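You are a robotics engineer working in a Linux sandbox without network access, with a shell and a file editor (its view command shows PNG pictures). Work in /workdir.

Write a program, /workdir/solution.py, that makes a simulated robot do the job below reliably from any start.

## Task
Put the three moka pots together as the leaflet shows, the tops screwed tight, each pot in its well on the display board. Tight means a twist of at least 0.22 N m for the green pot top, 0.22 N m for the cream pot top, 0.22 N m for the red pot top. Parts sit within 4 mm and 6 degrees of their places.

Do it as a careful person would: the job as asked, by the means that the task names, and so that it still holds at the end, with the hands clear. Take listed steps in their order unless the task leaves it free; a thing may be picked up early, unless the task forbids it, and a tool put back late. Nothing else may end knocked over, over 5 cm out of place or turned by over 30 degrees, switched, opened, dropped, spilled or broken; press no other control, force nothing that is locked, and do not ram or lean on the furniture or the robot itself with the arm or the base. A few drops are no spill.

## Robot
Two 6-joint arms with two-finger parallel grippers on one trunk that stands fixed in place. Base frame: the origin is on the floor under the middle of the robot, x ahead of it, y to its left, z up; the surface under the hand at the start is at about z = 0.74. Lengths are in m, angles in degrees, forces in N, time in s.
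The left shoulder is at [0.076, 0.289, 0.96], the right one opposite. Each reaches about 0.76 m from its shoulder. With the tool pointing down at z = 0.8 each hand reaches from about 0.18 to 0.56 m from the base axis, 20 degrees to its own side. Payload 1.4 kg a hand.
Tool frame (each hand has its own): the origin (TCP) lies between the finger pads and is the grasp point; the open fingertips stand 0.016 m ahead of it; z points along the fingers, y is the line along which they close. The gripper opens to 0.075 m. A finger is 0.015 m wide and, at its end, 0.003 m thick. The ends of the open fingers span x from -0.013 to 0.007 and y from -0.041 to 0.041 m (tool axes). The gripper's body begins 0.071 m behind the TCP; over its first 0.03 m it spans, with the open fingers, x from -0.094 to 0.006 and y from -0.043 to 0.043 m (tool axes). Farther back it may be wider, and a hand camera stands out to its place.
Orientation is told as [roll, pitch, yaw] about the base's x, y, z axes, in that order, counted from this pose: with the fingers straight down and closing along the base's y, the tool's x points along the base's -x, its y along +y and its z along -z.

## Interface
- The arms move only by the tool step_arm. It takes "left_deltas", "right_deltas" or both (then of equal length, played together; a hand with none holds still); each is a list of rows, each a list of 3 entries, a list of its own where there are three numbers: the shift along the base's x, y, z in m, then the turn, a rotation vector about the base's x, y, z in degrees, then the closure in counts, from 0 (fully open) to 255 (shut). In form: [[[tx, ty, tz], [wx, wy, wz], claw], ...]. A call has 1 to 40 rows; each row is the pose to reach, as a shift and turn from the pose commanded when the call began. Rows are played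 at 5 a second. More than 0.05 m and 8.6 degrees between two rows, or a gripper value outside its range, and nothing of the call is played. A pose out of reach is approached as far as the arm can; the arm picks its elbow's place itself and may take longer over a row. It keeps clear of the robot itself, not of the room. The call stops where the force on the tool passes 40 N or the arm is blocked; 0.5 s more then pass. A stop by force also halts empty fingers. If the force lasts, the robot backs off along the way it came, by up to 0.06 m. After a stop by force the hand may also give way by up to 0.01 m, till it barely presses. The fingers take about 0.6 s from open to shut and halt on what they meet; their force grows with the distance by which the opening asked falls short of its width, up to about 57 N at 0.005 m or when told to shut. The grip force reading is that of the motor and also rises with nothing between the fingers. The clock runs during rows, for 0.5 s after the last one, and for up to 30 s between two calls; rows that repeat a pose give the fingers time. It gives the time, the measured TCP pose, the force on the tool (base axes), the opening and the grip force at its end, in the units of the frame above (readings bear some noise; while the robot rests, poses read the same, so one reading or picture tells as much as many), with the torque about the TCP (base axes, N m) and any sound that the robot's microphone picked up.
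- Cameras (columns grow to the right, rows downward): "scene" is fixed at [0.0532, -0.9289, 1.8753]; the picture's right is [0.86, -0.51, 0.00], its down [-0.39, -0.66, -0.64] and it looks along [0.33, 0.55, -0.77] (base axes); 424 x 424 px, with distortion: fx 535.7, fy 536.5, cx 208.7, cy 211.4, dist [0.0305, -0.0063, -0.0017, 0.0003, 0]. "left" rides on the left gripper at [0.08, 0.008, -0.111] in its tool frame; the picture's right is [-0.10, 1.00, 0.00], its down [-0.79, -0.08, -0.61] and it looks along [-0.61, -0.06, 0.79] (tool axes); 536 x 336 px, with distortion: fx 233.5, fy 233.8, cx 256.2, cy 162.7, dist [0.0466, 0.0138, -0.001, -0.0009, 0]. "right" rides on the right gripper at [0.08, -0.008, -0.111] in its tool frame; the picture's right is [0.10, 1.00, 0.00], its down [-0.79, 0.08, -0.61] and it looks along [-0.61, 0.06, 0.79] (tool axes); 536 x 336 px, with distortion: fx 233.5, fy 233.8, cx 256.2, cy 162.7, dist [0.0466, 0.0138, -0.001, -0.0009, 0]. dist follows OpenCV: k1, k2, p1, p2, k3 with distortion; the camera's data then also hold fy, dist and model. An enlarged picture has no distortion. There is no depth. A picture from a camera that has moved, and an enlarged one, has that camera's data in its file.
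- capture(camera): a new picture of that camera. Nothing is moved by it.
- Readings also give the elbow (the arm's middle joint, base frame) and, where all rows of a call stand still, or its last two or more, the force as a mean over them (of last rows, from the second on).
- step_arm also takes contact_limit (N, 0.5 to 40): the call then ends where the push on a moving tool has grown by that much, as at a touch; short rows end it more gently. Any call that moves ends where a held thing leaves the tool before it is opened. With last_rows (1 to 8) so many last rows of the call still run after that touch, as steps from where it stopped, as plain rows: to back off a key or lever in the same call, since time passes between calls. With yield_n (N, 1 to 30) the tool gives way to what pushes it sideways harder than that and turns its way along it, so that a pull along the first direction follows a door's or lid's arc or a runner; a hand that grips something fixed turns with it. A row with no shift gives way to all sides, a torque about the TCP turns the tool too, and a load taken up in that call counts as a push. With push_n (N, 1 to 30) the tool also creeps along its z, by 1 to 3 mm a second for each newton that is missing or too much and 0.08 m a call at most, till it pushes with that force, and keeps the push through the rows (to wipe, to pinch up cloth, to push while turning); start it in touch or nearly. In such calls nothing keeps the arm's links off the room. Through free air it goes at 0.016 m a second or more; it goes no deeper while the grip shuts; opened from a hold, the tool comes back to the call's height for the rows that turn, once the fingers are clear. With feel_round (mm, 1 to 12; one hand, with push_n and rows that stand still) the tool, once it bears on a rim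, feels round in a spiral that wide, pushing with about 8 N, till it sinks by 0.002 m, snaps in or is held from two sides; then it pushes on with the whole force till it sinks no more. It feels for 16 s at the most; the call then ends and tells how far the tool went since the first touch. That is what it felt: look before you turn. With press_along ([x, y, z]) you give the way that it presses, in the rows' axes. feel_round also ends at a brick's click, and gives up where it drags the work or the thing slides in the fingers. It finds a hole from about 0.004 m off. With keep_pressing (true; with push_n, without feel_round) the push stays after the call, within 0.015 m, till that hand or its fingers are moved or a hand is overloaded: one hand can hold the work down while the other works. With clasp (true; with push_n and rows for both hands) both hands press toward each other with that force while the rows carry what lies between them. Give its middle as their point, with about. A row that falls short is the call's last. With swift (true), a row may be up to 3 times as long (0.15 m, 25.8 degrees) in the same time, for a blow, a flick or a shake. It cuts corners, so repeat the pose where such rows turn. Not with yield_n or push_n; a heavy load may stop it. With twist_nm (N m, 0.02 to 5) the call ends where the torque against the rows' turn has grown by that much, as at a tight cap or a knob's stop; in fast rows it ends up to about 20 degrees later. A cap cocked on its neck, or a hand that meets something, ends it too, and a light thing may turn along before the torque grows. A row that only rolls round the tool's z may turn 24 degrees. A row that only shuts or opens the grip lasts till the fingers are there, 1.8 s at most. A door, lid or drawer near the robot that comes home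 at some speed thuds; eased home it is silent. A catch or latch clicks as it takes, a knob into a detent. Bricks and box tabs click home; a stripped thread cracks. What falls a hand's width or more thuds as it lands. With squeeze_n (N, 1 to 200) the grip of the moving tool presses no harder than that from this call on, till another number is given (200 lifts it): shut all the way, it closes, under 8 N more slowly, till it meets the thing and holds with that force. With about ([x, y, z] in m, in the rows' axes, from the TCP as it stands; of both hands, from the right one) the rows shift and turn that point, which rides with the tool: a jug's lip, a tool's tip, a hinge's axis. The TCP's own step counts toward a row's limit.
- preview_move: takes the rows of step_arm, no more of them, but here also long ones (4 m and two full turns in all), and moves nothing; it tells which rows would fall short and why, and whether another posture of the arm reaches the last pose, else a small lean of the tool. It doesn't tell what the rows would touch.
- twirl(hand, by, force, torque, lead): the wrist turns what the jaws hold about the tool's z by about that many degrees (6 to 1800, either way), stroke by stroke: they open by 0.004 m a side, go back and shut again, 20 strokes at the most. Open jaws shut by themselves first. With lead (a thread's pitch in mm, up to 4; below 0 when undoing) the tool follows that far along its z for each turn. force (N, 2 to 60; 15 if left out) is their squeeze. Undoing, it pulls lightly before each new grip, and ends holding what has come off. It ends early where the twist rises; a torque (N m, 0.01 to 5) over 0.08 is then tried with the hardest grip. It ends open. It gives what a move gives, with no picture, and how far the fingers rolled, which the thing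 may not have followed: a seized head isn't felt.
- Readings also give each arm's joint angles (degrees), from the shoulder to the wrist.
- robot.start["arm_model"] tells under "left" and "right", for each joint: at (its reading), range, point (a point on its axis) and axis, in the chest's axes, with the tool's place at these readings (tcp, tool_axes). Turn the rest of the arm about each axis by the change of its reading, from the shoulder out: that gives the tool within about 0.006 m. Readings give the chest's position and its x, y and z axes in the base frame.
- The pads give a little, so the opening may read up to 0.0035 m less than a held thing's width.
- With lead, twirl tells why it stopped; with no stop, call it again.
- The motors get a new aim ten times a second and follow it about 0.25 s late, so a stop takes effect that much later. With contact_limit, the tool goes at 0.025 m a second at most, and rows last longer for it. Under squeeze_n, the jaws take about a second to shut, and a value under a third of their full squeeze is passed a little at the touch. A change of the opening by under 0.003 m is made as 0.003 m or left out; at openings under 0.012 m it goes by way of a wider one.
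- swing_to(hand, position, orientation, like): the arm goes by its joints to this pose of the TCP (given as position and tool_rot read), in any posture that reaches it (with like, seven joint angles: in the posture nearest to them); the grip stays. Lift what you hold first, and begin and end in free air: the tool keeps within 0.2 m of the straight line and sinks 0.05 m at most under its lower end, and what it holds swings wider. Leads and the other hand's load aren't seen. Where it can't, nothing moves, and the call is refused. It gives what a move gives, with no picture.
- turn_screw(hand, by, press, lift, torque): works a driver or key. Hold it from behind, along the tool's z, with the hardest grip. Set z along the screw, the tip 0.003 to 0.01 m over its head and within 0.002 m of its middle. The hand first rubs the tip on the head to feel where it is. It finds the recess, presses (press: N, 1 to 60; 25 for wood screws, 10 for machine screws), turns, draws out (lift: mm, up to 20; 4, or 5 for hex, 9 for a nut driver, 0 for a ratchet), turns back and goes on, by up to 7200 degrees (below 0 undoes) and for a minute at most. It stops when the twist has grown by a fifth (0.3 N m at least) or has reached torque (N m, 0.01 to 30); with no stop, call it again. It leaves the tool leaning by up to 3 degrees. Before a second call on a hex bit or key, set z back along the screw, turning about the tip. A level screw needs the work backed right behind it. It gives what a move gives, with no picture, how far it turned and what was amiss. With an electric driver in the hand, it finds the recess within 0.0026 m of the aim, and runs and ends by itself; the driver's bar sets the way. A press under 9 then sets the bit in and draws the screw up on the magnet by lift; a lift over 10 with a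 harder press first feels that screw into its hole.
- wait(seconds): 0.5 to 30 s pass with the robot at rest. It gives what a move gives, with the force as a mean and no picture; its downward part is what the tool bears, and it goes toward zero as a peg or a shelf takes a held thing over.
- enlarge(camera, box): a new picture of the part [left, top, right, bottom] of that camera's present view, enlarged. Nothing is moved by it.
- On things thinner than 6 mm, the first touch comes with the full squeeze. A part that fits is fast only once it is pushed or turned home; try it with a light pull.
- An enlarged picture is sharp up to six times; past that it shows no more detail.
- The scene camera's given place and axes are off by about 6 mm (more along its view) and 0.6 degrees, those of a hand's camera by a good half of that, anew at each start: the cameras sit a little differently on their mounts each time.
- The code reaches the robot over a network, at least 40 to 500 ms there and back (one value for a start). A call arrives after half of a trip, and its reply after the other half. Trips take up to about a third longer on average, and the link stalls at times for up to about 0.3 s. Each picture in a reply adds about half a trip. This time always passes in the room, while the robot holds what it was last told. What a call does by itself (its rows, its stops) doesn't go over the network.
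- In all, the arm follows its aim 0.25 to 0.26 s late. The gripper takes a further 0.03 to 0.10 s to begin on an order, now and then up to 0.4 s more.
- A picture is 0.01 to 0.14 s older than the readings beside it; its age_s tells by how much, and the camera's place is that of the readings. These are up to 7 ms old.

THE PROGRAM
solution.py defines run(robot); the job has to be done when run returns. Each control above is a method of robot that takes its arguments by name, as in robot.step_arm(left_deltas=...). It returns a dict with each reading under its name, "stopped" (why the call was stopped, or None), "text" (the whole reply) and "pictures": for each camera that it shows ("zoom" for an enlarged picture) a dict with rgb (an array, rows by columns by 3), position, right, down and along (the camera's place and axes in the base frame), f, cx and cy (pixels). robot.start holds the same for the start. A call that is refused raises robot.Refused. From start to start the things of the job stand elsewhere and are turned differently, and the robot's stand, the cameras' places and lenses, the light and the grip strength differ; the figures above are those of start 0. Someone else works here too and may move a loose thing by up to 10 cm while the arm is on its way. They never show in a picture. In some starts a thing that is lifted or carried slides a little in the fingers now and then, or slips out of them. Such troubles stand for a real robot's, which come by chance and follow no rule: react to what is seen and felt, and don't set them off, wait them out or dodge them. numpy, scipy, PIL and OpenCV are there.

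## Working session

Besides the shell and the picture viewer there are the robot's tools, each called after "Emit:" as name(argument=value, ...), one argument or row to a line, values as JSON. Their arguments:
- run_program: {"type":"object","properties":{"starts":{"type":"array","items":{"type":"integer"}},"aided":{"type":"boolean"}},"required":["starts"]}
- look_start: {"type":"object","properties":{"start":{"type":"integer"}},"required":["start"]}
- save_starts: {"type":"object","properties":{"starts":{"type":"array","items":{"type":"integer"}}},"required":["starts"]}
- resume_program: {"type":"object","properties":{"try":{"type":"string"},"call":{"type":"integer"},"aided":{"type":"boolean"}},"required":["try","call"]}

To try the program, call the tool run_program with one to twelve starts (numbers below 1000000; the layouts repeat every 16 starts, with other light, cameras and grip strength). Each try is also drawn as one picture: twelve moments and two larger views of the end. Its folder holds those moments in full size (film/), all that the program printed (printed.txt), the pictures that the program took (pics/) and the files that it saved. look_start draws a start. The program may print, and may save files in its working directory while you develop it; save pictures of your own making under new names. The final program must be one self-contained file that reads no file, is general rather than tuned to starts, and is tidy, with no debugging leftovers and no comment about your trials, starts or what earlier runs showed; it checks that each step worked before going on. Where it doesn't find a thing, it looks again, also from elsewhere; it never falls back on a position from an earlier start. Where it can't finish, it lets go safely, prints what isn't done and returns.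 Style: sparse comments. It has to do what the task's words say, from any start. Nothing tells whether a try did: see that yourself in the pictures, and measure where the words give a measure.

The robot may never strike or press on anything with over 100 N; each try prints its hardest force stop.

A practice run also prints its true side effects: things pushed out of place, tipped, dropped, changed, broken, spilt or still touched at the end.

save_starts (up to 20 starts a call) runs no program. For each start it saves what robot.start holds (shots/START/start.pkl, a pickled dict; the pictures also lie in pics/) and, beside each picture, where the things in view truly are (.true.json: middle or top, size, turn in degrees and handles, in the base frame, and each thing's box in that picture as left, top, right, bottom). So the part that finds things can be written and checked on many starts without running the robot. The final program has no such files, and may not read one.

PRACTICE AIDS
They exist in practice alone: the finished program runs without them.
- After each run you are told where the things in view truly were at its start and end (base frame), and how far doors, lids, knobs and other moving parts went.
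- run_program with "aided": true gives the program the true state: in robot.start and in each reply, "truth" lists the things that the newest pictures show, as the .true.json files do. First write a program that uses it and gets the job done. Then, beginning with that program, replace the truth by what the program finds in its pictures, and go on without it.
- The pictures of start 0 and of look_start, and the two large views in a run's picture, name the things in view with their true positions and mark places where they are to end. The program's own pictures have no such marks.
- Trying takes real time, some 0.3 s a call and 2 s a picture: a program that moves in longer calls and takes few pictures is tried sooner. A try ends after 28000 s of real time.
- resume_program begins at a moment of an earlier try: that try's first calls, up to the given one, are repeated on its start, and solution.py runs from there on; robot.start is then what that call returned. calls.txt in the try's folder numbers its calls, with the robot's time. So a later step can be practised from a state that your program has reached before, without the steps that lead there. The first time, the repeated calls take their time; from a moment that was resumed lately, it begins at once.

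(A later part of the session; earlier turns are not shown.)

```bash
cd /workdir && cat src/a_geom.py src/b_shapes.py src/b_shapes2.py src/c_view.py
```

```text
import math

import cv2
import numpy as np
from scipy import ndimage
from scipy.spatial.transform import Rotation

UP = np.array([0.0, 0.0, 1.0])
DEG = math.pi / 180


def rot(v):
    return cv2.Rodrigues(np.asarray(v, float))[0]


def rotvec(R):
    return Rotation.from_matrix(R).as_rotvec()


def rot_x(a):
    return rot((a, 0, 0))


def rot_y(a):
    return rot((0, a, 0))


def rot_z(a):
    return rot((0, 0, a))


def wrap(a):
    return (a + math.pi) % (2 * math.pi) - math.pi


def norm(v):
    return float(np.linalg.norm(v))


def unit(v):
    return np.asarray(v, float) / max(norm(v), 1e-12)


def pose(p=(0, 0, 0), R=None):
    T = np.eye(4)
    T[:3, 3] = p
    if R is not None:
        T[:3, :3] = R
    return T


def inv(T):
    return pose(-T[:3, :3].T @ T[:3, 3], T[:3, :3].T)


def apply(T, pts):
    return np.asarray(pts) @ T[:3, :3].T + T[:3, 3]


def blend(A, B, s):
    turn = rot(s * rotvec(B[:3, :3] @ A[:3, :3].T))
    return pose(A[:3, 3] + s * (B[:3, 3] - A[:3, 3]), turn @ A[:3, :3])


# ---------------------------------------------------------------- the things of the job

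SIZES = ("small", "medium", "large")
COLOURS = ("green", "cream", "red")
KINDS = ("boiler", "funnel", "plate", "top", "lid")


def circle(r, z, n):
    a = np.linspace(0, 2 * math.pi, n, endpoint=False)
    c, s = np.cos(a), np.sin(a)
    return np.stack([r * c, r * s, z + 0 * a], 1), np.stack([-s, c, 0 * a], 1)


def segment(a, b, n):
    a, b = np.asarray(a, float), np.asarray(b, float)
    return a + np.linspace(0.06, 0.94, n)[:, None] * (b - a), np.tile(unit(b - a), (n, 1))


class Round:
    """A turned part, given in mm as (radius, height) above the middle of its foot."""

    def __init__(self, kind, size):
        self.kind, self.size = kind, size
        self.name = f"{(COLOURS if kind in ('top', 'lid') else SIZES)[size]} {kind}"
        n = 23.5 + 3.5 * size
        if kind == "boiler":
            h, b = 52 + 8 * size, 32 + 5 * size
            profile = [(0, 0), (b - 2, 0), (b, 2), (b - 0.3, 11), (n + 2.1, h - 13), (n, h - 12),
                       (n, h - 1), (n - 0.8, h), (n - 2.7, h), (n - 2.7, 3), (0, 3)]
            rings = [(n - 2.7, h, 1), (n - 0.8, h, 0.7), (n + 2.1, h - 13, 0.7), (b, 2, 0.3), (b - 0.3, 11, 0)]
            flanks = [3]
        elif kind == "funnel":
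            h, cup = 44 + 8 * size, 28.2 + 5 * size
            profile = [(0, 0), (4.5, 0), (4.5, cup - 9), (n - 3.9, cup), (n - 3.9, h - 1.2),
                       (n - 1, h - 1.2), (n - 1, h), (n - 5.3, h), (n - 5.3, cup), (0, cup)]
            rings = [(n - 5.3, h, 1), (n - 1, h, 1), (n - 3.9, cup, 0.5), (n - 5.3, cup, 0.3)]
            flanks = [3]
        elif kind == "plate":
            h = 7.5
            profile = [(0, 0), (n - 8, 0), (n - 7, 2.6), (n - 0.6, 2.6), (n - 0.6, 6.6), (n - 1.5, h), (0, h)]
            rings = [(n - 7.1, h, 1), (n - 0.6, 6.6, 0.7), (n - 0.6, 2.6, 0.5)]
            flanks = []
        elif kind == "top":
            h = 66 + 8 * size
            profile = [(0, 16), (n + 1.2, 16), (n + 1.2, 0), (n + 3.5, 0), (n + 3.5, 18.2), (n + 0.2, 20.3),
                       (n + 7, h), (n + 4.4, h), (n - 1.6, 18.3), (6, 18.3), (3.5, h - 17.6), (0, h - 17.6)]
            rings = [(n + 4.4, h, 1), (n + 7, h, 1), (3.5, h - 17.6, 1), (n + 3.5, 18.2, 0.7),
                     (n + 0.2, 20.3, 0.6), (n + 3.5, 0, 0.3), (n - 1.6, 18.3, 0.5)]
            flanks = [5]
        else:
            h = 29
            profile = [(0, 0), (n + 2, 0), (n + 3, 5), (n + 7, 5), (n + 7, 7), (8, 14), (8, 24),
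                       (7, 27), (4, 28.6), (0, h)]
            rings = [(n + 7, 7, 1), (8, 14, 0.7), (8, 24, 0)]
            flanks = [5]
        self.height = h / 1000
        self.profile = np.array(profile) / 1000
        self.radius = self.profile[:, 0].max()
        self.neck = n / 1000
        self.rings = [(r / 1000, z / 1000, w) for r, z, w in rings if w]
        self.flanks = flanks
        self.mark = np.array([0, 0, self.rings[0][1]])

    def hides(self, pts, eye):
        """Which of the points (own frame) the body hides from the eye."""
        d = eye - pts
        length = np.linalg.norm(d, axis=1, keepdims=True)
        d = d / length
        (r0, z0), (dr, dz) = self.profile[:-1].T, np.diff(self.profile, axis=0).T
        dz = np.where(dz == 0, 1e-5, dz)
        k = dr / dz
        u, v = r0 + k * (pts[:, 2:] - z0), k * d[:, 2:]
        a = (d[:, :2] ** 2).sum(1, keepdims=True) - v * v + 1e-12
        b = (pts[:, :2] * d[:, :2]).sum(1, keepdims=True) - u * v
        disc = b * b - a * ((pts[:, :2] ** 2).sum(1, keepdims=True) - u * u)
        hit = np.zeros(len(pts), bool)
        for sign in (-1, 1):
            t = (-b + sign * np.sqrt(np.abs(disc))) / a
            s = (pts[:, 2:] + t * d[:, 2:] - z0) / dz
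            hit |= ((disc > 0) & (t > 0.0003) & (t < length) & (s >= 0) & (s <= 1)).any(1)
        return hit

    def outline(self, eye, spacing=0.002):
        """Points, tangents and weights of the edges that are seen from the eye."""
        pieces = [(*circle(r, z, max(12, int(2 * math.pi * r / spacing))), w) for r, z, w in self.rings]
        for i in self.flanks:
            (r0, z0), (r1, z1) = self.profile[i], self.profile[i + 1]
            c = (r0 + (r1 - r0) / (z1 - z0) * (eye[2] - z0)) / max(norm(eye[:2]), 1e-6)
            for side in (-1, 1) if abs(c) < 0.95 else ():
                R = rot_z(math.atan2(eye[1], eye[0]) + side * math.acos(c))
                count = max(2, int((z1 - z0) * norm(eye[:2]) / norm(eye) / spacing))
                pieces.append((*segment(R @ (r0, 0, z0), R @ (r1, 0, z1), count), 0.4))
        pts, tangents, weights = joined(pieces)
        seen = ~self.hides(pts, eye)
        return pts[seen], tangents[seen], weights[seen]


def joined(pieces):
    return (np.vstack([p[0] for p in pieces]), np.vstack([p[1] for p in pieces]),
            np.concatenate([np.full(len(p[0]), float(p[2])) for p in pieces]))


class Board:
    kind, name = "board", "display board"
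    half = np.array([0.19, 0.06])
    height, floor, radius = 0.018, 0.011, 0.2
    wells = np.array([[-0.135, 0.005, 0], [-0.005, 0.005, 0], [0.13, 0.005, 0]])
    well_radii = (0.0333, 0.0383, 0.0433)
    mark = np.array([0, 0, height])

    def hides(self, pts, eye):
        d = eye - pts
        through = pts + d * ((self.height - pts[:, 2]) / d[:, 2])[:, None]
        open_air = (np.linalg.norm(through[:, None, :2] - self.wells[:, :2], axis=2) < self.well_radii).any(1)
        return (pts[:, 2] < self.height - 0.0003) & (np.abs(through[:, :2]) < self.half).all(1) & ~open_air

    def outline(self, eye, spacing=0.002):
        pieces = []
        for centre, r in zip(self.wells, self.well_radii):
            pts, tangents = circle(r, self.height, int(4 * r / spacing))
            pieces.append((pts + centre, tangents, 1))
        corners = [(*(self.half * s), self.height) for s in ((1, 1), (-1, 1), (-1, -1), (1, -1))]
        for a, b in zip(corners, corners[1:] + corners[:1]):
            pieces.append((*segment(a, b, int(math.dist(a, b) / spacing / 2)), 1))
        return joined(pieces)


class Gripper:
    """The hand in its own frame: z from the TCP back to the wrist, x away from the camera."""

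    kind, radius, mark = "gripper", 0.04, np.zeros(3)
    opening, tip = 0.075, 0.016
    sections = ((-16, 6, 0, 3), (10, 29, 1.3, 7.4), (40, 59, 3, 19.7), (53, 94, 4, 24), (72, 94, 4, 24))
    edges = EDGES

    def __init__(self, gap):
        self.gap = gap

    def on_finger(self, side, pts):
        return (np.asarray(pts) / 1000 + (0, self.gap / 2, 0)) * (1, side, 1)

    def outline(self, eye, spacing=None):
        return joined([(*segment(*self.on_finger(side, (a, b)), n), 1)
                       for side in (-1, 1) for a, b, n in self.edges])

    def solids(self):
        """Corners of the convex pieces of the fingers and the body."""
        slices = [[(x, y, z) for x in (-6.2, far) for y in (inner, outer)] for z, far, inner, outer in self.sections]
        pieces = [self.on_finger(side, a + b) for side in (-1, 1) for a, b in zip(slices, slices[1:])]
        return pieces + [np.array([(x, y, z) for x in (-0.007, 0.097) for y in (-0.045, 0.045) for z in (0.056, 0.1)])]


# ---------------------------------------------------------------- pictures

def sample(image, uv):
    flat = np.asarray(uv, np.float32).reshape(-1, 2)
    rows = -(-len(flat) // 1024)
    grid = np.resize(flat, (max(rows, 1), 1024, 2))
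    out = cv2.remap(image, grid, None, cv2.INTER_LINEAR, borderMode=cv2.BORDER_REPLICATE)
    return out.reshape(-1, *image.shape[2:])[:len(flat)].reshape(*np.shape(uv)[:-1], *image.shape[2:])


class View:
    """A picture with its lens; all points are given in the camera's own frame."""

    def __init__(self, picture):
        self.rgb = np.asarray(picture["rgb"], np.float32)
        self.size = np.array(self.rgb.shape[1::-1])
        self.focal = np.array([picture["f"], picture.get("fy", picture["f"])])
        self.centre = np.array([picture["cx"], picture["cy"]]) - 0.5
        self.dist = np.asarray(picture.get("dist", np.zeros(5)), float)
        axes = np.array([picture["right"], picture["down"], picture["along"]]).T
        self.given = pose(picture["position"], Rotation.from_matrix(axes).as_matrix())
        self.smooth = cv2.GaussianBlur(self.rgb, (0, 0), 0.7)
        self.clear = np.ones(self.rgb.shape[:2], np.float32)
        self.clear[:3] = self.clear[-3:] = self.clear[:, :3] = self.clear[:, -3:] = 0
        self.fields = {}

    def project(self, pts):
        pts = np.asarray(pts)
        xy = np.clip(pts[..., :2] / np.maximum(pts[..., 2:], 1e-3), -3, 3)
        if self.dist.any():
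            k1, k2, p1, p2, k3 = self.dist
            x, y = xy[..., 0], xy[..., 1]
            rr = np.minimum(x * x + y * y, 2.2)
            gain = 1 + rr * (k1 + rr * (k2 + rr * k3))
            xy = np.stack([x * gain + 2 * p1 * x * y + p2 * (rr + 2 * x * x),
                           y * gain + 2 * p2 * x * y + p1 * (rr + 2 * y * y)], -1)
        return xy * self.focal + self.centre

    def rays(self, uv):
        xy = (np.asarray(uv, float).reshape(-1, 1, 2) - self.centre) / self.focal
        xy = cv2.undistortPoints(xy, np.eye(3), self.dist)[:, 0]
        return np.column_stack([xy, np.ones(len(xy))])

    def trace(self, pts, tangents):
        """Pixels and unit normals of edge points."""
        uv = self.project(pts)
        t = self.project(pts + 1e-4 * tangents) - uv
        t /= np.linalg.norm(t, axis=-1, keepdims=True) + 1e-12
        return uv, t[..., ::-1] * (1, -1)

    def field(self, blur=0.0):
        """Edge strength, saturated, as a vector at twice the edge normal's angle."""
        if blur not in self.fields:
            if blur:
                self.fields[blur] = cv2.GaussianBlur(self.field(), (0, 0), blur)
            else:
                tone = np.log(self.smooth + 40)
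                gx, gy = cv2.Scharr(tone, -1, 1, 0) / 32, cv2.Scharr(tone, -1, 0, 1) / 32
                f = np.dstack([(gx * gx - gy * gy).sum(2), (2 * gx * gy).sum(2)])
                power = np.linalg.norm(f, axis=2)
                self.fields[blur] = f / (0.5 * power + cv2.GaussianBlur(power, (0, 0), 2) + 0.03 ** 2)[..., None]
        return self.fields[blur]

    def support(self, uv, normals, blur=0.0):
        f = sample(self.field(blur), uv)
        nx, ny = normals[..., 0], normals[..., 1]
        return f[..., 0] * (nx * nx - ny * ny) + f[..., 1] * 2 * nx * ny

    def edges(self, uv, normals, reach):
        """Offset of the nearest clear edge along each normal, and its weight."""
        steps = np.arange(-math.ceil(reach) - 1.5, math.ceil(reach) + 1.6, 0.5)
        line = uv[:, None] + steps[:, None] * normals[:, None]
        along = (normals[:, ::-1] * (1, -1))[:, None]
        colour = sum(sample(self.smooth, line + k * along) for k in (-1, 0, 1)) / 3
        slope = np.linalg.norm(colour[:, 3:] - colour[:, :-3], axis=2) / 1.5
        where = (steps[3:] + steps[:-3])[1:-1] / 2
        before, here, after = slope[:, :-2], slope[:, 1:-1], slope[:, 2:]
        peak = (here >= before) & (here > after)
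        best = (peak * np.sqrt(here) * np.exp(-0.5 * (where / (0.7 * reach)) ** 2)).argmax(1)
        i = np.arange(len(uv))
        a, b, c = before[i, best], here[i, best], after[i, best]
        offset = where[best] + 0.25 * np.clip((c - a) / (2 * b - a - c + 1e-6), -1, 1)
        return offset, peak[i, best] * b * b / (b * b + 50)


def shifted(T, x, pivot):
    """T moved by x: a shift, and a turn about the pivot, both in the frame that T lies in."""
    R = rot(x[3:])
    return pose(pivot + x[:3] - R @ pivot, R) @ T


def visible_outline(view, shape, T, blockers=(), spacing=0.002):
    pts, tangents, weights = shape.outline(inv(T)[:3, 3], spacing)
    pts, tangents = apply(T, pts), tangents @ T[:3, :3].T
    seen = (sample(view.clear, view.project(pts)) > 0.99) & (pts[:, 2] > 0.02)
    for other, place in blockers:
        back = inv(place)
        seen &= ~other.hides(apply(back, pts), back[:3, 3])
    share = weights[seen].sum() / max(weights.sum(), 1e-9)
    return pts[seen], tangents[seen], weights[seen], share


def edge_equations(view, pts, tangents, weights, pivot, reach):
    """Normal equations for the small motion about the pivot that lays the points on edges."""
    uv, normals = view.trace(pts, tangents)
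    offset, strength = view.edges(uv, normals, reach)
    slope = np.stack([((view.project(pts + 1e-5 * e) - uv) * normals).sum(1) for e in np.eye(3)], 1) / 1e-5
    J = np.hstack([slope, np.cross(pts - pivot, slope)])
    w = weights * strength / (1 + (offset / (0.35 * reach)) ** 2) ** 2
    return J.T @ (J * w[:, None]), J.T @ (w * offset), w.sum() / max(weights.sum(), 1e-9)
```

```bash
cd /workdir && cat devlib.py cal1.py mont.py
```

```text
exec(open('/workdir/src/a_geom.py').read())
import pickle, time
SIDE={'left':1,'right':-1}
FORE=math.hypot(.245,.06);FA=math.atan2(.06,.245)
WRIST=np.array([.044,0,.1663])
def base(h): return np.array([.06,.3*SIDE[h],.96])
def myq(h,r):
    s=SIDE[h]
    return np.radians([-s*r[0],r[1],r[3]-90,r[4]-90,s*(r[5]-90),s*r[6]])
def limits(h):
    lo=myq(h,[-148,-88,0,2,-88,2,-118]);hi=myq(h,[173,118,0,175,88,178,118])
    return np.minimum(lo,hi),np.maximum(lo,hi)
def frames(h,q):
    T1=pose(base(h),rot_z(q[0]));T2=T1@pose((.02,0,0),rot_y(q[1]));T3=T2@pose((0,0,.264),rot_y(q[2]))
    T4=T3@pose((.245,0,.06),rot_y(q[3]));T5=T4@pose((0,0,-.074),rot_x(q[4]));T6=T5@pose((0,0,0),rot_z(q[5]))
    return [T1,T2,T3,T4,T5,T6,T6@pose(-WRIST)]
def fk(h,q): return frames(h,q)[-1]
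def ik(h,T):
    W=apply(T,WRIST)-base(h);a=math.atan2(W[1],W[0])
    M=rot_z(-a)@T[:3,:3]
    p=math.atan2(M[0,2],M[2,2]);q5=-math.asin(M[1,2]);q6=math.atan2(M[1,0],M[1,1])
    r=math.hypot(W[0],W[1])-.02+.074*math.sin(p);z=W[2]+.074*math.cos(p);d=math.hypot(r,z)
    if not .05<d<.264+FORE: return None
    q2=math.atan2(r,z)-math.acos((.264**2+d*d-FORE**2)/(2*.264*d))
    q3=math.pi/2+FA-math.acos((.264**2+FORE**2-d*d)/(2*.264*FORE))
    return np.array([a,q2,q3,p-q2-q3,q5,q6])
def ok(h,T,m=0.0):
    q=ik(h,T)
    if q is None: return False
    lo,hi=limits(h)
    return bool(np.all(q>lo+m) and np.all(q<hi-m) and q[2]>(28-90)*DEG)
def hand_pose(p,yaw,tilt=0): return pose(p,rot_z(yaw)@rot_y(-tilt))
def read(r,h): return pose(r[h+'_position'],Rotation.from_euler('xyz',r[h+'_tool_rot'],degrees=True).as_matrix())
class Dev:
    def __init__(s,robot):
        s.robot=robot;s.r=robot.start;s.cmd={h:read(s.r,h) for h in SIDE}
        s.claw={h:(0 if s.r[h+'_finger_gap']>.074 else 255 if s.r[h+'_gripper_force']>4 else int(255*(1-s.r[h+'_finger_gap']/.075))) for h in SIDE};s.data=[];s.truth={}
        s.note(s.r)
    def note(s,r):
        if 'left_position' in r: s.r=r
        t=r.get('truth')
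        if t:
            for x in (t['things'] if isinstance(t,dict) else t): s.truth[x['name']]=x
        return r
    def play(s,h,Ts,claws=None,**kw):
        r=None
        for k in range(0,len(Ts),40):
            C=s.cmd[h]
            rows=[[[float(x) for x in T[:3,3]-C[:3,3]],[float(x) for x in rotvec(T[:3,:3]@C[:3,:3].T)/DEG],int(s.claw[h] if claws is None else claws[k+i])] for i,T in enumerate(Ts[k:k+40])]
            r=s.note(s.robot.step_arm(**{h+'_deltas':rows},**kw))
            s.cmd[h]=Ts[k:k+40][-1];s.claw[h]=rows[-1][2]
            if r['stopped'] or 'push_n' in kw or 'yield_n' in kw:
                if r['stopped']: print('STOP',r['stopped'])
                s.cmd[h]=read(r,h);break
        return r
    def move(s,h,T,step=.035,turn=7,**kw):
        C=s.cmd[h]
        n=max(1,math.ceil(max(norm(T[:3,3]-C[:3,3])/step,norm(rotvec(T[:3,:3]@C[:3,:3].T))/DEG/turn)))
        return s.play(h,[blend(C,T,(i+1)/n) for i in range(n)],**kw)
    def jmove(s,h,T):
        q0=ik(h,s.cmd[h]);q1=ik(h,T);n=1
        while True:
            Ts=[fk(h,q0+(q1-q0)*i/n) for i in range(n+1)]
            if all(norm(a[:3,3]-b[:3,3])<.045 and norm(rotvec(a[:3,:3]@b[:3,:3].T))<8*DEG for a,b in zip(Ts,Ts[1:])): break
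            n+=1
        return s.play(h,Ts[1:])
    def grip(s,h,gap,n=1,**kw):
        s.claw[h]=int(np.clip(round(255*(1-gap/.075)),0,255))
        return s.play(h,[s.cmd[h]]*n,**kw)
    def shot(s,cam,box=None,tag=''):
        r=s.robot.capture(camera=cam) if box is None else s.robot.enlarge(camera=cam,box=box)
        s.note(r)
        p=r['pictures'][cam if box is None else 'zoom']
        s.data.append(dict(cam=cam,pic=p,tag=tag,r={k:v for k,v in s.r.items() if k not in('pictures','truth','text')},truth={k:dict(v) for k,v in s.truth.items()},box=box))
        return p
    def save(s,name='data.pkl'): pickle.dump(s.data,open(name,'wb'))
    def show(s,h,tag=''):
        r=s.r
        print(tag,r['t'],r[h+'_position'],r[h+'_tool_rot'],'F',r[h+'_contact_force'],'T',r[h+'_torque'],'gap',r[h+'_finger_gap'],r[h+'_gripper_force'],{k:v for k,v in r.items() if not k.startswith(('left_','right_','chest','left joints','right joints')) and k not in('t','text','pictures','truth','arm_model') and v})
    def tr(s,n):
        t=s.truth[n];return (n,t['centre'],'yaw',t['yaw'],'tilt',t['tilt'],t['foot_top_z'])
def proj(p,X):
    c=(np.asarray(X,float)-p['position'])@np.array([p['right'],p['down'],p['along']]).T
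    return cv2.projectPoints(c.reshape(-1,3),np.zeros(3),np.zeros(3),np.array([[p['f'],0,p['cx']],[0,p.get('fy',p['f']),p['cy']],[0,0,1.]]),np.asarray(p.get('dist',np.zeros(5)),float))[0].reshape(-1,2)
from devlib import *
exec(open('src/b_shapes.py').read());exec(open('src/c_view.py').read())
from mont import mont
np.set_printoptions(precision=2,suppress=True,linewidth=170)
def tsize(n): return 0 if ('small' in n or 'green' in n) else 1 if ('medium' in n or 'cream' in n) else 2
def tshape(n): return Board() if 'board' in n else Round(n.split()[-1],tsize(n))
def tpose(t):
    c=np.array(t['centre']);c[2]=t['foot_top_z'][0];R=rot_z(t['yaw']*DEG)
    if 'pot top' in t['name']: c-=R@(.011,0,0)
    return pose(c,R)
def draw(view,pts,im=None,s=1,col=(0,255,255)):
    if im is None: im=cv2.resize(view.rgb.astype(np.uint8),None,fx=s,fy=s,interpolation=cv2.INTER_CUBIC)
    for u in np.round((view.project(pts)+.5)*s-.5).astype(int):
        if 0<=u[0]<im.shape[1] and 0<=u[1]<im.shape[0]: im[u[1],u[0]]=col
    return im
def allpts(v,C,objs):
    o=[visible_outline(v,s,inv(C)@T,[(s2,inv(C)@T2) for s2,T2 in objs if s2 is not s and norm(T[:3,3]-T2[:3,3])<.25]) for s,T in objs]
    return o
def fitcam(v,objs):
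    C=v.given.copy()
    o=allpts(v,C,objs);P,Tn,W=[np.concatenate([x[k] for x in o])[::5] for k in range(3)]
    x=np.zeros(3)
    for w,n,bl in ((7,21,2.5),(1,7,1.2)):
        g=np.linspace(-w,w,n)*DEG;G=x+np.stack(np.meshgrid(g,g,g[::2]),-1).reshape(-1,3)
        Rs=Rotation.from_rotvec(G).as_matrix()
        sc=np.concatenate([(v.support(*v.trace(np.einsum('kij,nj->kni',R,P),np.einsum('kij,nj->kni',R,Tn)),bl)*W).mean(1) for R in np.array_split(Rs,10)])
        x=G[sc.argmax()]
    E=pose(R=rot(x))@inv(C)
    for reach in (5,4,3,2.5,2,1.5,1.5):
        o=allpts(v,inv(E),objs);P,Tn,W=[np.concatenate([x[k] for x in o]) for k in range(3)]
        for it in range(3):
            H,g,q=edge_equations(v,P,Tn,W,np.zeros(3),reach)
            dx=np.linalg.solve(H+np.diag([1e5]*3+[1e3]*3),g);M=shifted(np.eye(4),dx,np.zeros(3));E=M@E;P=apply(M,P);Tn=Tn@M[:3,:3].T
    return inv(E),q
def handmask(v):
    m=(cv2.GaussianBlur(v.rgb,(0,0),1).max(2)<60).astype(np.uint8);m[:115]=0;m[245:]=1
    v.clear*=1-cv2.dilate(cv2.morphologyEx(m,cv2.MORPH_OPEN,np.ones((7,7))),np.ones((7,7)))
if __name__=='__main__':
  import sys
  out={};ims=[]
  for run in sys.argv[1:]:
    D=pickle.load(open(f'runs/{run}/data.pkl','rb'));out=[]
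    for d in D:
        if d['cam']=='scene' or d['box']: continue
        v=View(d['pic']);handmask(v);objs=[(tshape(n),tpose(t)) for n,t in d['truth'].items()]
        C,q=fitcam(v,objs);h=d['cam']
        X=inv(read(d['r'],h))@v.given
        Ht=C@inv(X);Hr=read(d['r'],h)
        if run==sys.argv[1]: print(run,h,'%.2f'%q,'q',np.round(myq(h,d['r'][h+'_joint angles'])/DEG),'dp',(Ht[:3,3]-Hr[:3,3])*1e3,'dR hand',rotvec(Hr[:3,:3].T@Ht[:3,:3])/DEG)
        out.append((h,C,q,v.given,d['r']))
        ims.append(draw(v,np.vstack([x[0] for x in allpts(v,C,objs)])[::2]))
    pickle.dump(out,open(f'tmp/cal_{run}.pkl','wb'))
  mont(ims[1:18:3],'tmp/a.png',3)
import sys
from PIL import Image, ImageDraw
def mont(files,out,cols=3,scale=1.0,label=True):
    ims=[Image.open(f).convert('RGB') if isinstance(f,str) else Image.fromarray(f) for f in files]
    w=int(max(i.width for i in ims)*scale);h=int(max(i.height for i in ims)*scale)
    rows=(len(ims)+cols-1)//cols
    M=Image.new('RGB',(w*cols,h*rows))
    for k,i in enumerate(ims):
        i=i.resize((int(i.width*scale),int(i.height*scale)),Image.LANCZOS)
        if label and isinstance(files[k],str): ImageDraw.Draw(i).text((3,3),files[k].split('/')[-1],fill=(0,255,255))
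        M.paste(i,((k%cols)*w,(k//cols)*h))
    M.save(out)
if __name__=='__main__':
    mont(sys.argv[4:],sys.argv[1],int(sys.argv[2]),float(sys.argv[3]))
```

```bash
cd /workdir && cat cal3.py hand2.py; ls runs; ls runs/007_start1 runs/005_start1/film; cat shots/0/pics/000_scene.true.json | head -60
```

```text
import sys;args=sys.argv[1:];sys.argv=sys.argv[:1]
from cal2 import *
AX=np.array([(0,0,1),(0,1,0),(0,1,0),(0,1,0),(1,0,0),(0,0,1.)])
def feats(h,q):
    F=frames(h,q);p=F[-1][:3,3];tau=torques(h,q)
    tw=lambda o,a:np.r_[np.cross(a,p-o)*DEG*1e3,a*4]
    tr=lambda a:np.r_[a,0,0,0]
    J=[tw(F[j][:3,3],F[j][:3,:3]@AX[j]) for j in range(6)]
    G=dict(off=J,sag=[J[j]*tau[j] for j in (1,2)],camt=[tr(a) for a in F[-1][:3,:3].T],camr=[tw(apply(F[-1],(-.08,0,.111)),a) for a in F[-1][:3,:3].T],
      baset=[tr(a) for a in np.eye(3)],baser=[tw(base(h),a) for a in np.eye(3)[:2]],
      linkt=[tr(a) for j in range(5) for a in F[j][:3,:3].T],linkr=[tw(F[j+1][:3,3],a) for j in range(5) for a in F[j][:3,:3].T],
      gain=[J[j]*q[j] for j in range(6)],sin2=[J[j]*f(2*q[j]) for j in range(6) for f in (np.sin,np.cos)],
      pure=[np.r_[0,0,0,J[j][3:]] for j in range(6)],sagw=[J[j]*tau[j] for j in (3,4)],playg=[J[j]*np.tanh(tau[j]/.03) for j in (3,4)])
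    return {k:np.array(v).T for k,v in G.items()}
sets=[]
for run in args:
  out=pickle.load(open(f'tmp/cal_{run}.pkl','rb'))
  for h in SIDE:
    o=[x for x in out if x[0]==h and x[2]>.3]
    Xs=[inv(read(x[4],h))@x[3] for x in o];X=pose(np.mean([x[:3,3] for x in Xs],0),Rotation.from_matrix([x[:3,:3] for x in Xs]).mean().as_matrix())
    Q=[ik(h,x[3]@inv(X)) for x in o];Fs=[feats(h,q) for q in Q];y=[];N=[]
    for ob,q in zip(o,Q):
        Ht=ob[1]@inv(X);Hm=ob[3]@inv(X);y.append(np.r_[(Ht[:3,3]-Hm[:3,3])*1e3,rotvec(Ht[:3,:3]@Hm[:3,:3].T)/DEG*4])
        C=ob[1];ray=C[:3,:3]@(0,-.25,1);piv=C[:3,3]+ray*(.77-C[2,3])/ray[2]
        N.append(np.array([np.r_[np.cross(a,Ht[:3,3]-piv)*DEG*1e3,a*4] for a in np.eye(3)[:2]]).T)
    from scipy.linalg import block_diag
    K={k:np.vstack([f[k] for f in Fs]) for k in Fs[0]};K={k:v@v.T for k,v in K.items()}
    K['n_view']=block_diag(*[n@n.T for n in N]);K['n_t']=np.diag(np.tile([1,1,1,0,0,0.],len(o)));K['n_r']=np.diag(np.tile([0,0,0,16,16,16.],len(o)))
    for j in range(6): K['n_j%d'%j]=block_diag(*[np.outer(f['off'][:,j],f['off'][:,j]) for f in Fs])
    sets.append((np.concatenate(y),K))
keys=list(sets[0][1])
def nll(ls):
    s=np.exp(2*ls);v=0;g=np.zeros(len(keys))
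    for y,K in sets:
        S=sum(a*K[k] for a,k in zip(s,keys))+1e-4*np.eye(len(y));Si=np.linalg.inv(S);a=Si@y
        v+=.5*y@a+.5*np.linalg.slogdet(S)[1];M=Si-np.outer(a,a)
        g+=[(M*K[k]).sum()*b for b,k in zip(s,keys)]
    return v,g
from scipy.optimize import minimize
r=minimize(nll,np.full(len(keys),-1.),jac=True,method='L-BFGS-B',bounds=[(-6,3)]*len(keys))
print(r.fun,{k:round(float(v),3) for k,v in zip(keys,np.exp(r.x))})
for y,K in sets:
    S=sum(a*K[k] for a,k in zip(np.exp(2*r.x),keys));Si=np.linalg.inv(S);a=Si@y
    e=np.array([np.linalg.solve(Si[i:i+6,i:i+6],a[i:i+6]) for i in range(0,len(y),6)]);print('loo',np.sqrt((e**2).mean(0))/(1,1,1,4,4,4))
from cal1 import *
from scipy.optimize import least_squares
def mount(h):
    s=SIDE[h];R=rot_z(s*0)@np.eye(3)
    Xs=[]
    for k in range(16):
        d=pickle.load(open(f'shots/{k}/start.pkl','rb'));Xs.append(inv(read(d,h))@View(d['pictures'][h]).given)
    print(h,np.mean([x[:3,3] for x in Xs],0)*1e3,np.std([x[:3,3] for x in Xs],0)*1e3)
    return pose(np.mean([x[:3,3] for x in Xs],0),Rotation.from_matrix([x[:3,:3] for x in Xs]).mean().as_matrix())
X={h:mount(h) for h in SIDE}
obs=[]
for k in range(16):
    d=pickle.load(open(f'shots/{k}/start.pkl','rb'))
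    for h in SIDE: obs.append((k,h,View(d['pictures'][h]),d[h+'_finger_gap']))
for run,k in [('005',1),('005',2),('005',8),('005',10),('005',12),('007',1)]:
    D=pickle.load(open(f'runs/{run}_start{k}/data.pkl','rb'))
    for h in SIDE:
        for d in [d for d in D if d['cam']==h and d['box']][:3]: obs.append((k,h,View(d['pic']),d['r'][h+'_finger_gap']))
def model(m,gap):
    ya,yb,yb2,yc,zt,yd,zd,ye,ze,za=m
    segs=[((-6.2,ya,-13),(-6.2,yb,7),12),((-6.2,yb2,13),(-6.2,yc,40),16),((-3,yd,zt),(3,yd,zt),3),((9,yd+.1,zd),(23,ye,ze),10),((-5.8,.6,za),(-5.8,1.9,za),4)]
    return joined([(*segment(*[np.array([p[0],s*(p[1]+gap*500),p[2]])/1e3 for p in (a,b)],n),1) for s in (-1,1) for a,b,n in segs])
m0=np.array([3.2,6.5,8,19,-16,0,-12,1.0,4,-15.9]);m=m0.copy()
keys=sorted({(o[0],o[1]) for o in obs});c=np.zeros((len(keys),6))
def campose(h,x): return inv(pose(x[:3]/1e3)@X[h]@pose(R=rot(x[3:]*DEG)))
for i,(k,h) in enumerate(keys):
    _,_,v,gap=[o for o in obs if o[:2]==(k,h)][0];P,T,W=model(m,gap);E=campose(h,c[i])
    g=np.arange(-8,8.1,1);G=np.stack(np.meshgrid(g,g,g),-1).reshape(-1,3)
    sc=v.support(*v.trace(apply(E,P[None]-G[:,None]/1e3),T@E[:3,:3].T),1.0).mean(1);c[i,:3]=G[sc.argmax()]
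for reach in (3,2,1.5,1.2):
    tg=[]
    for k,h,v,gap in obs:
        P,T,W=model(m,gap);E=campose(h,c[keys.index((k,h))]);uv,n=v.trace(apply(E,P),T@E[:3,:3].T);z=v.focal[0]/233
        o,w=v.edges(uv,n,reach*z);tg.append((uv+o[:,None]*n,n,np.sqrt(w*(sample(v.clear,uv)>.99)/(1+(o/(.4*reach*z))**2)**2)))
    def res(x):
        mm=x[:10];cc=x[10:].reshape(-1,6);ms={g:model(mm,g)[0] for g in {o[3] for o in obs}}
        return [((v.project(apply(campose(h,cc[keys.index((k,h))]),ms[gap]))-t)*n).sum(1)*w for (k,h,v,gap),(t,n,w) in zip(obs,tg)]
    x=least_squares(lambda x:np.r_[np.concatenate(res(x))/.4,(x[:10]-m0)/np.array([1,1,1,2,.2,.3,1,.5,3,.3]),(x[10:].reshape(-1,6)/(2.5,2.5,2.5,.3,.3,.3)).ravel()],np.r_[m,c.ravel()],max_nfev=3).x
    m=x[:10];c=x[10:].reshape(-1,6);r=np.array(res(x));print(m,r.std(),c.mean(0),c.std(0))
print(r[32:].mean(0))
for k,x in zip(keys,c):
    if k[0] in (0,7,9): print(k,x)
002_start10
002_start9
003_start0
004_start0
004_start7
004_start9
005_start1
005_start10
005_start12
005_start2
005_start8
006_start1
007_start1
runs/005_start1/film:
00_0s.png
01_6s.png
02_6s.png
03_13s.png
04_18s.png
05_25s.png
06_25s.png
07_31s.png
08_36s.png
09_41s.png
10_46s.png
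11_47s.png

runs/007_start1:
calls.txt
data.pkl
film
film.png
pics
printed.txt
solution.py
{"time_s": 0.0, "things": [{"name": "beech display board", "centre": [0.355, -0.156, 0.749], "size": [0.38, 0.12, 0.019], "yaw": -93.0, "tilt": 0, "foot_top_z": [0.74, 0.759], "box": [113, 196, 217, 318]}, {"name": "small boiler", "centre": [0.558, 0.042, 0.766], "size": [0.064, 0.064, 0.052], "yaw": -31.0, "tilt": 0, "foot_top_z": [0.74, 0.792], "box": [182, 157, 205, 183]}, {"name": "small coffee funnel", "centre": [0.638, -0.257, 0.762], "size": [0.045, 0.045, 0.044], "yaw": -94.0, "tilt": 0, "foot_top_z": [0.74, 0.784], "box": [268, 216, 285, 235]}, {"name": "small filter plate", "centre": [0.484, -0.089, 0.762], "size": [0.046, 0.046, 0.008], "yaw": -87.0, "tilt": 0, "foot_top_z": [0.758, 0.765], "box": [185, 202, 201, 216]}, {"name": "green pot lid", "centre": [0.403, -0.566, 0.754], "size": [0.061, 0.061, 0.029], "yaw": 165.0, "tilt": 0, "foot_top_z": [0.74, 0.769], "box": [254, 358, 282, 385]}, {"name": "medium boiler", "centre": [0.327, 0.13, 0.77], "size": [0.074, 0.074, 0.06], "yaw": -156.0, "tilt": 0, "foot_top_z": [0.74, 0.8], "box": [94, 167, 117, 195]}, {"name": "medium coffee funnel", "centre": [0.485, 0.139, 0.766], "size": [0.052, 0.052, 0.052], "yaw": -80.0, "tilt": 0, "foot_top_z": [0.74, 0.792]}, {"name": "medium filter plate", "centre": [0.489, -0.169, 0.762], "size": [0.053, 0.053, 0.008], "yaw": -87.0, "tilt": 0, "foot_top_z": [0.758, 0.765], "box": [200, 220, 219, 237]}, {"name": "cream pot lid", "centre": [0.36, 0.243, 0.754], "size": [0.068, 0.068, 0.029], "yaw": -81.0, "tilt": 0, "foot_top_z": [0.74, 0.769], "box": [91, 148, 114, 164]}, {"name": "large boiler", "centre": [0.697, 0.085, 0.774], "size": [0.084, 0.084, 0.068], "yaw": 73.0, "tilt": 0, "foot_top_z":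 [0.74, 0.808], "box": [212, 126, 240, 159]}, {"name": "large coffee funnel", "centre": [0.563, -0.164, 0.776], "size": [0.059, 0.059, 0.06], "yaw": -87.0, "tilt": 0, "foot_top_z": [0.746, 0.806], "box": [222, 197, 244, 219]}, {"name": "large filter plate", "centre": [0.494, -0.249, 0.762], "size": [0.06, 0.06, 0.008], "yaw": -87.0, "tilt": 0, "foot_top_z": [0.758, 0.765], "box": [215, 239, 238, 259]}, {"name": "red pot lid", "centre": [0.571, 0.239, 0.754], "size": [0.075, 0.075, 0.029], "yaw": -96.0, "tilt": 0, "foot_top_z": [0.74, 0.769], "box": [154, 125, 178, 141]}, {"name": "green pot top", "centre": [0.576, -0.369, 0.773], "size": [0.105, 0.061, 0.066], "yaw": -26.0, "tilt": 0, "foot_top_z": [0.74, 0.806], "box": [261, 249, 302, 284]}, {"name": "cream pot top", "centre": [0.396, -0.447, 0.777], "size": [0.112, 0.068, 0.074], "yaw": -156.0, "tilt": 0, "foot_top_z": [0.74, 0.814], "box": [221, 298, 255, 345]}, {"name": "red pot top", "centre": [0.54, -0.53, 0.781], "size": [0.119, 0.075, 0.082], "yaw": 58.0, "tilt": 0, "foot_top_z": [0.74, 0.822], "box": [293, 294, 330, 349]}]}
```

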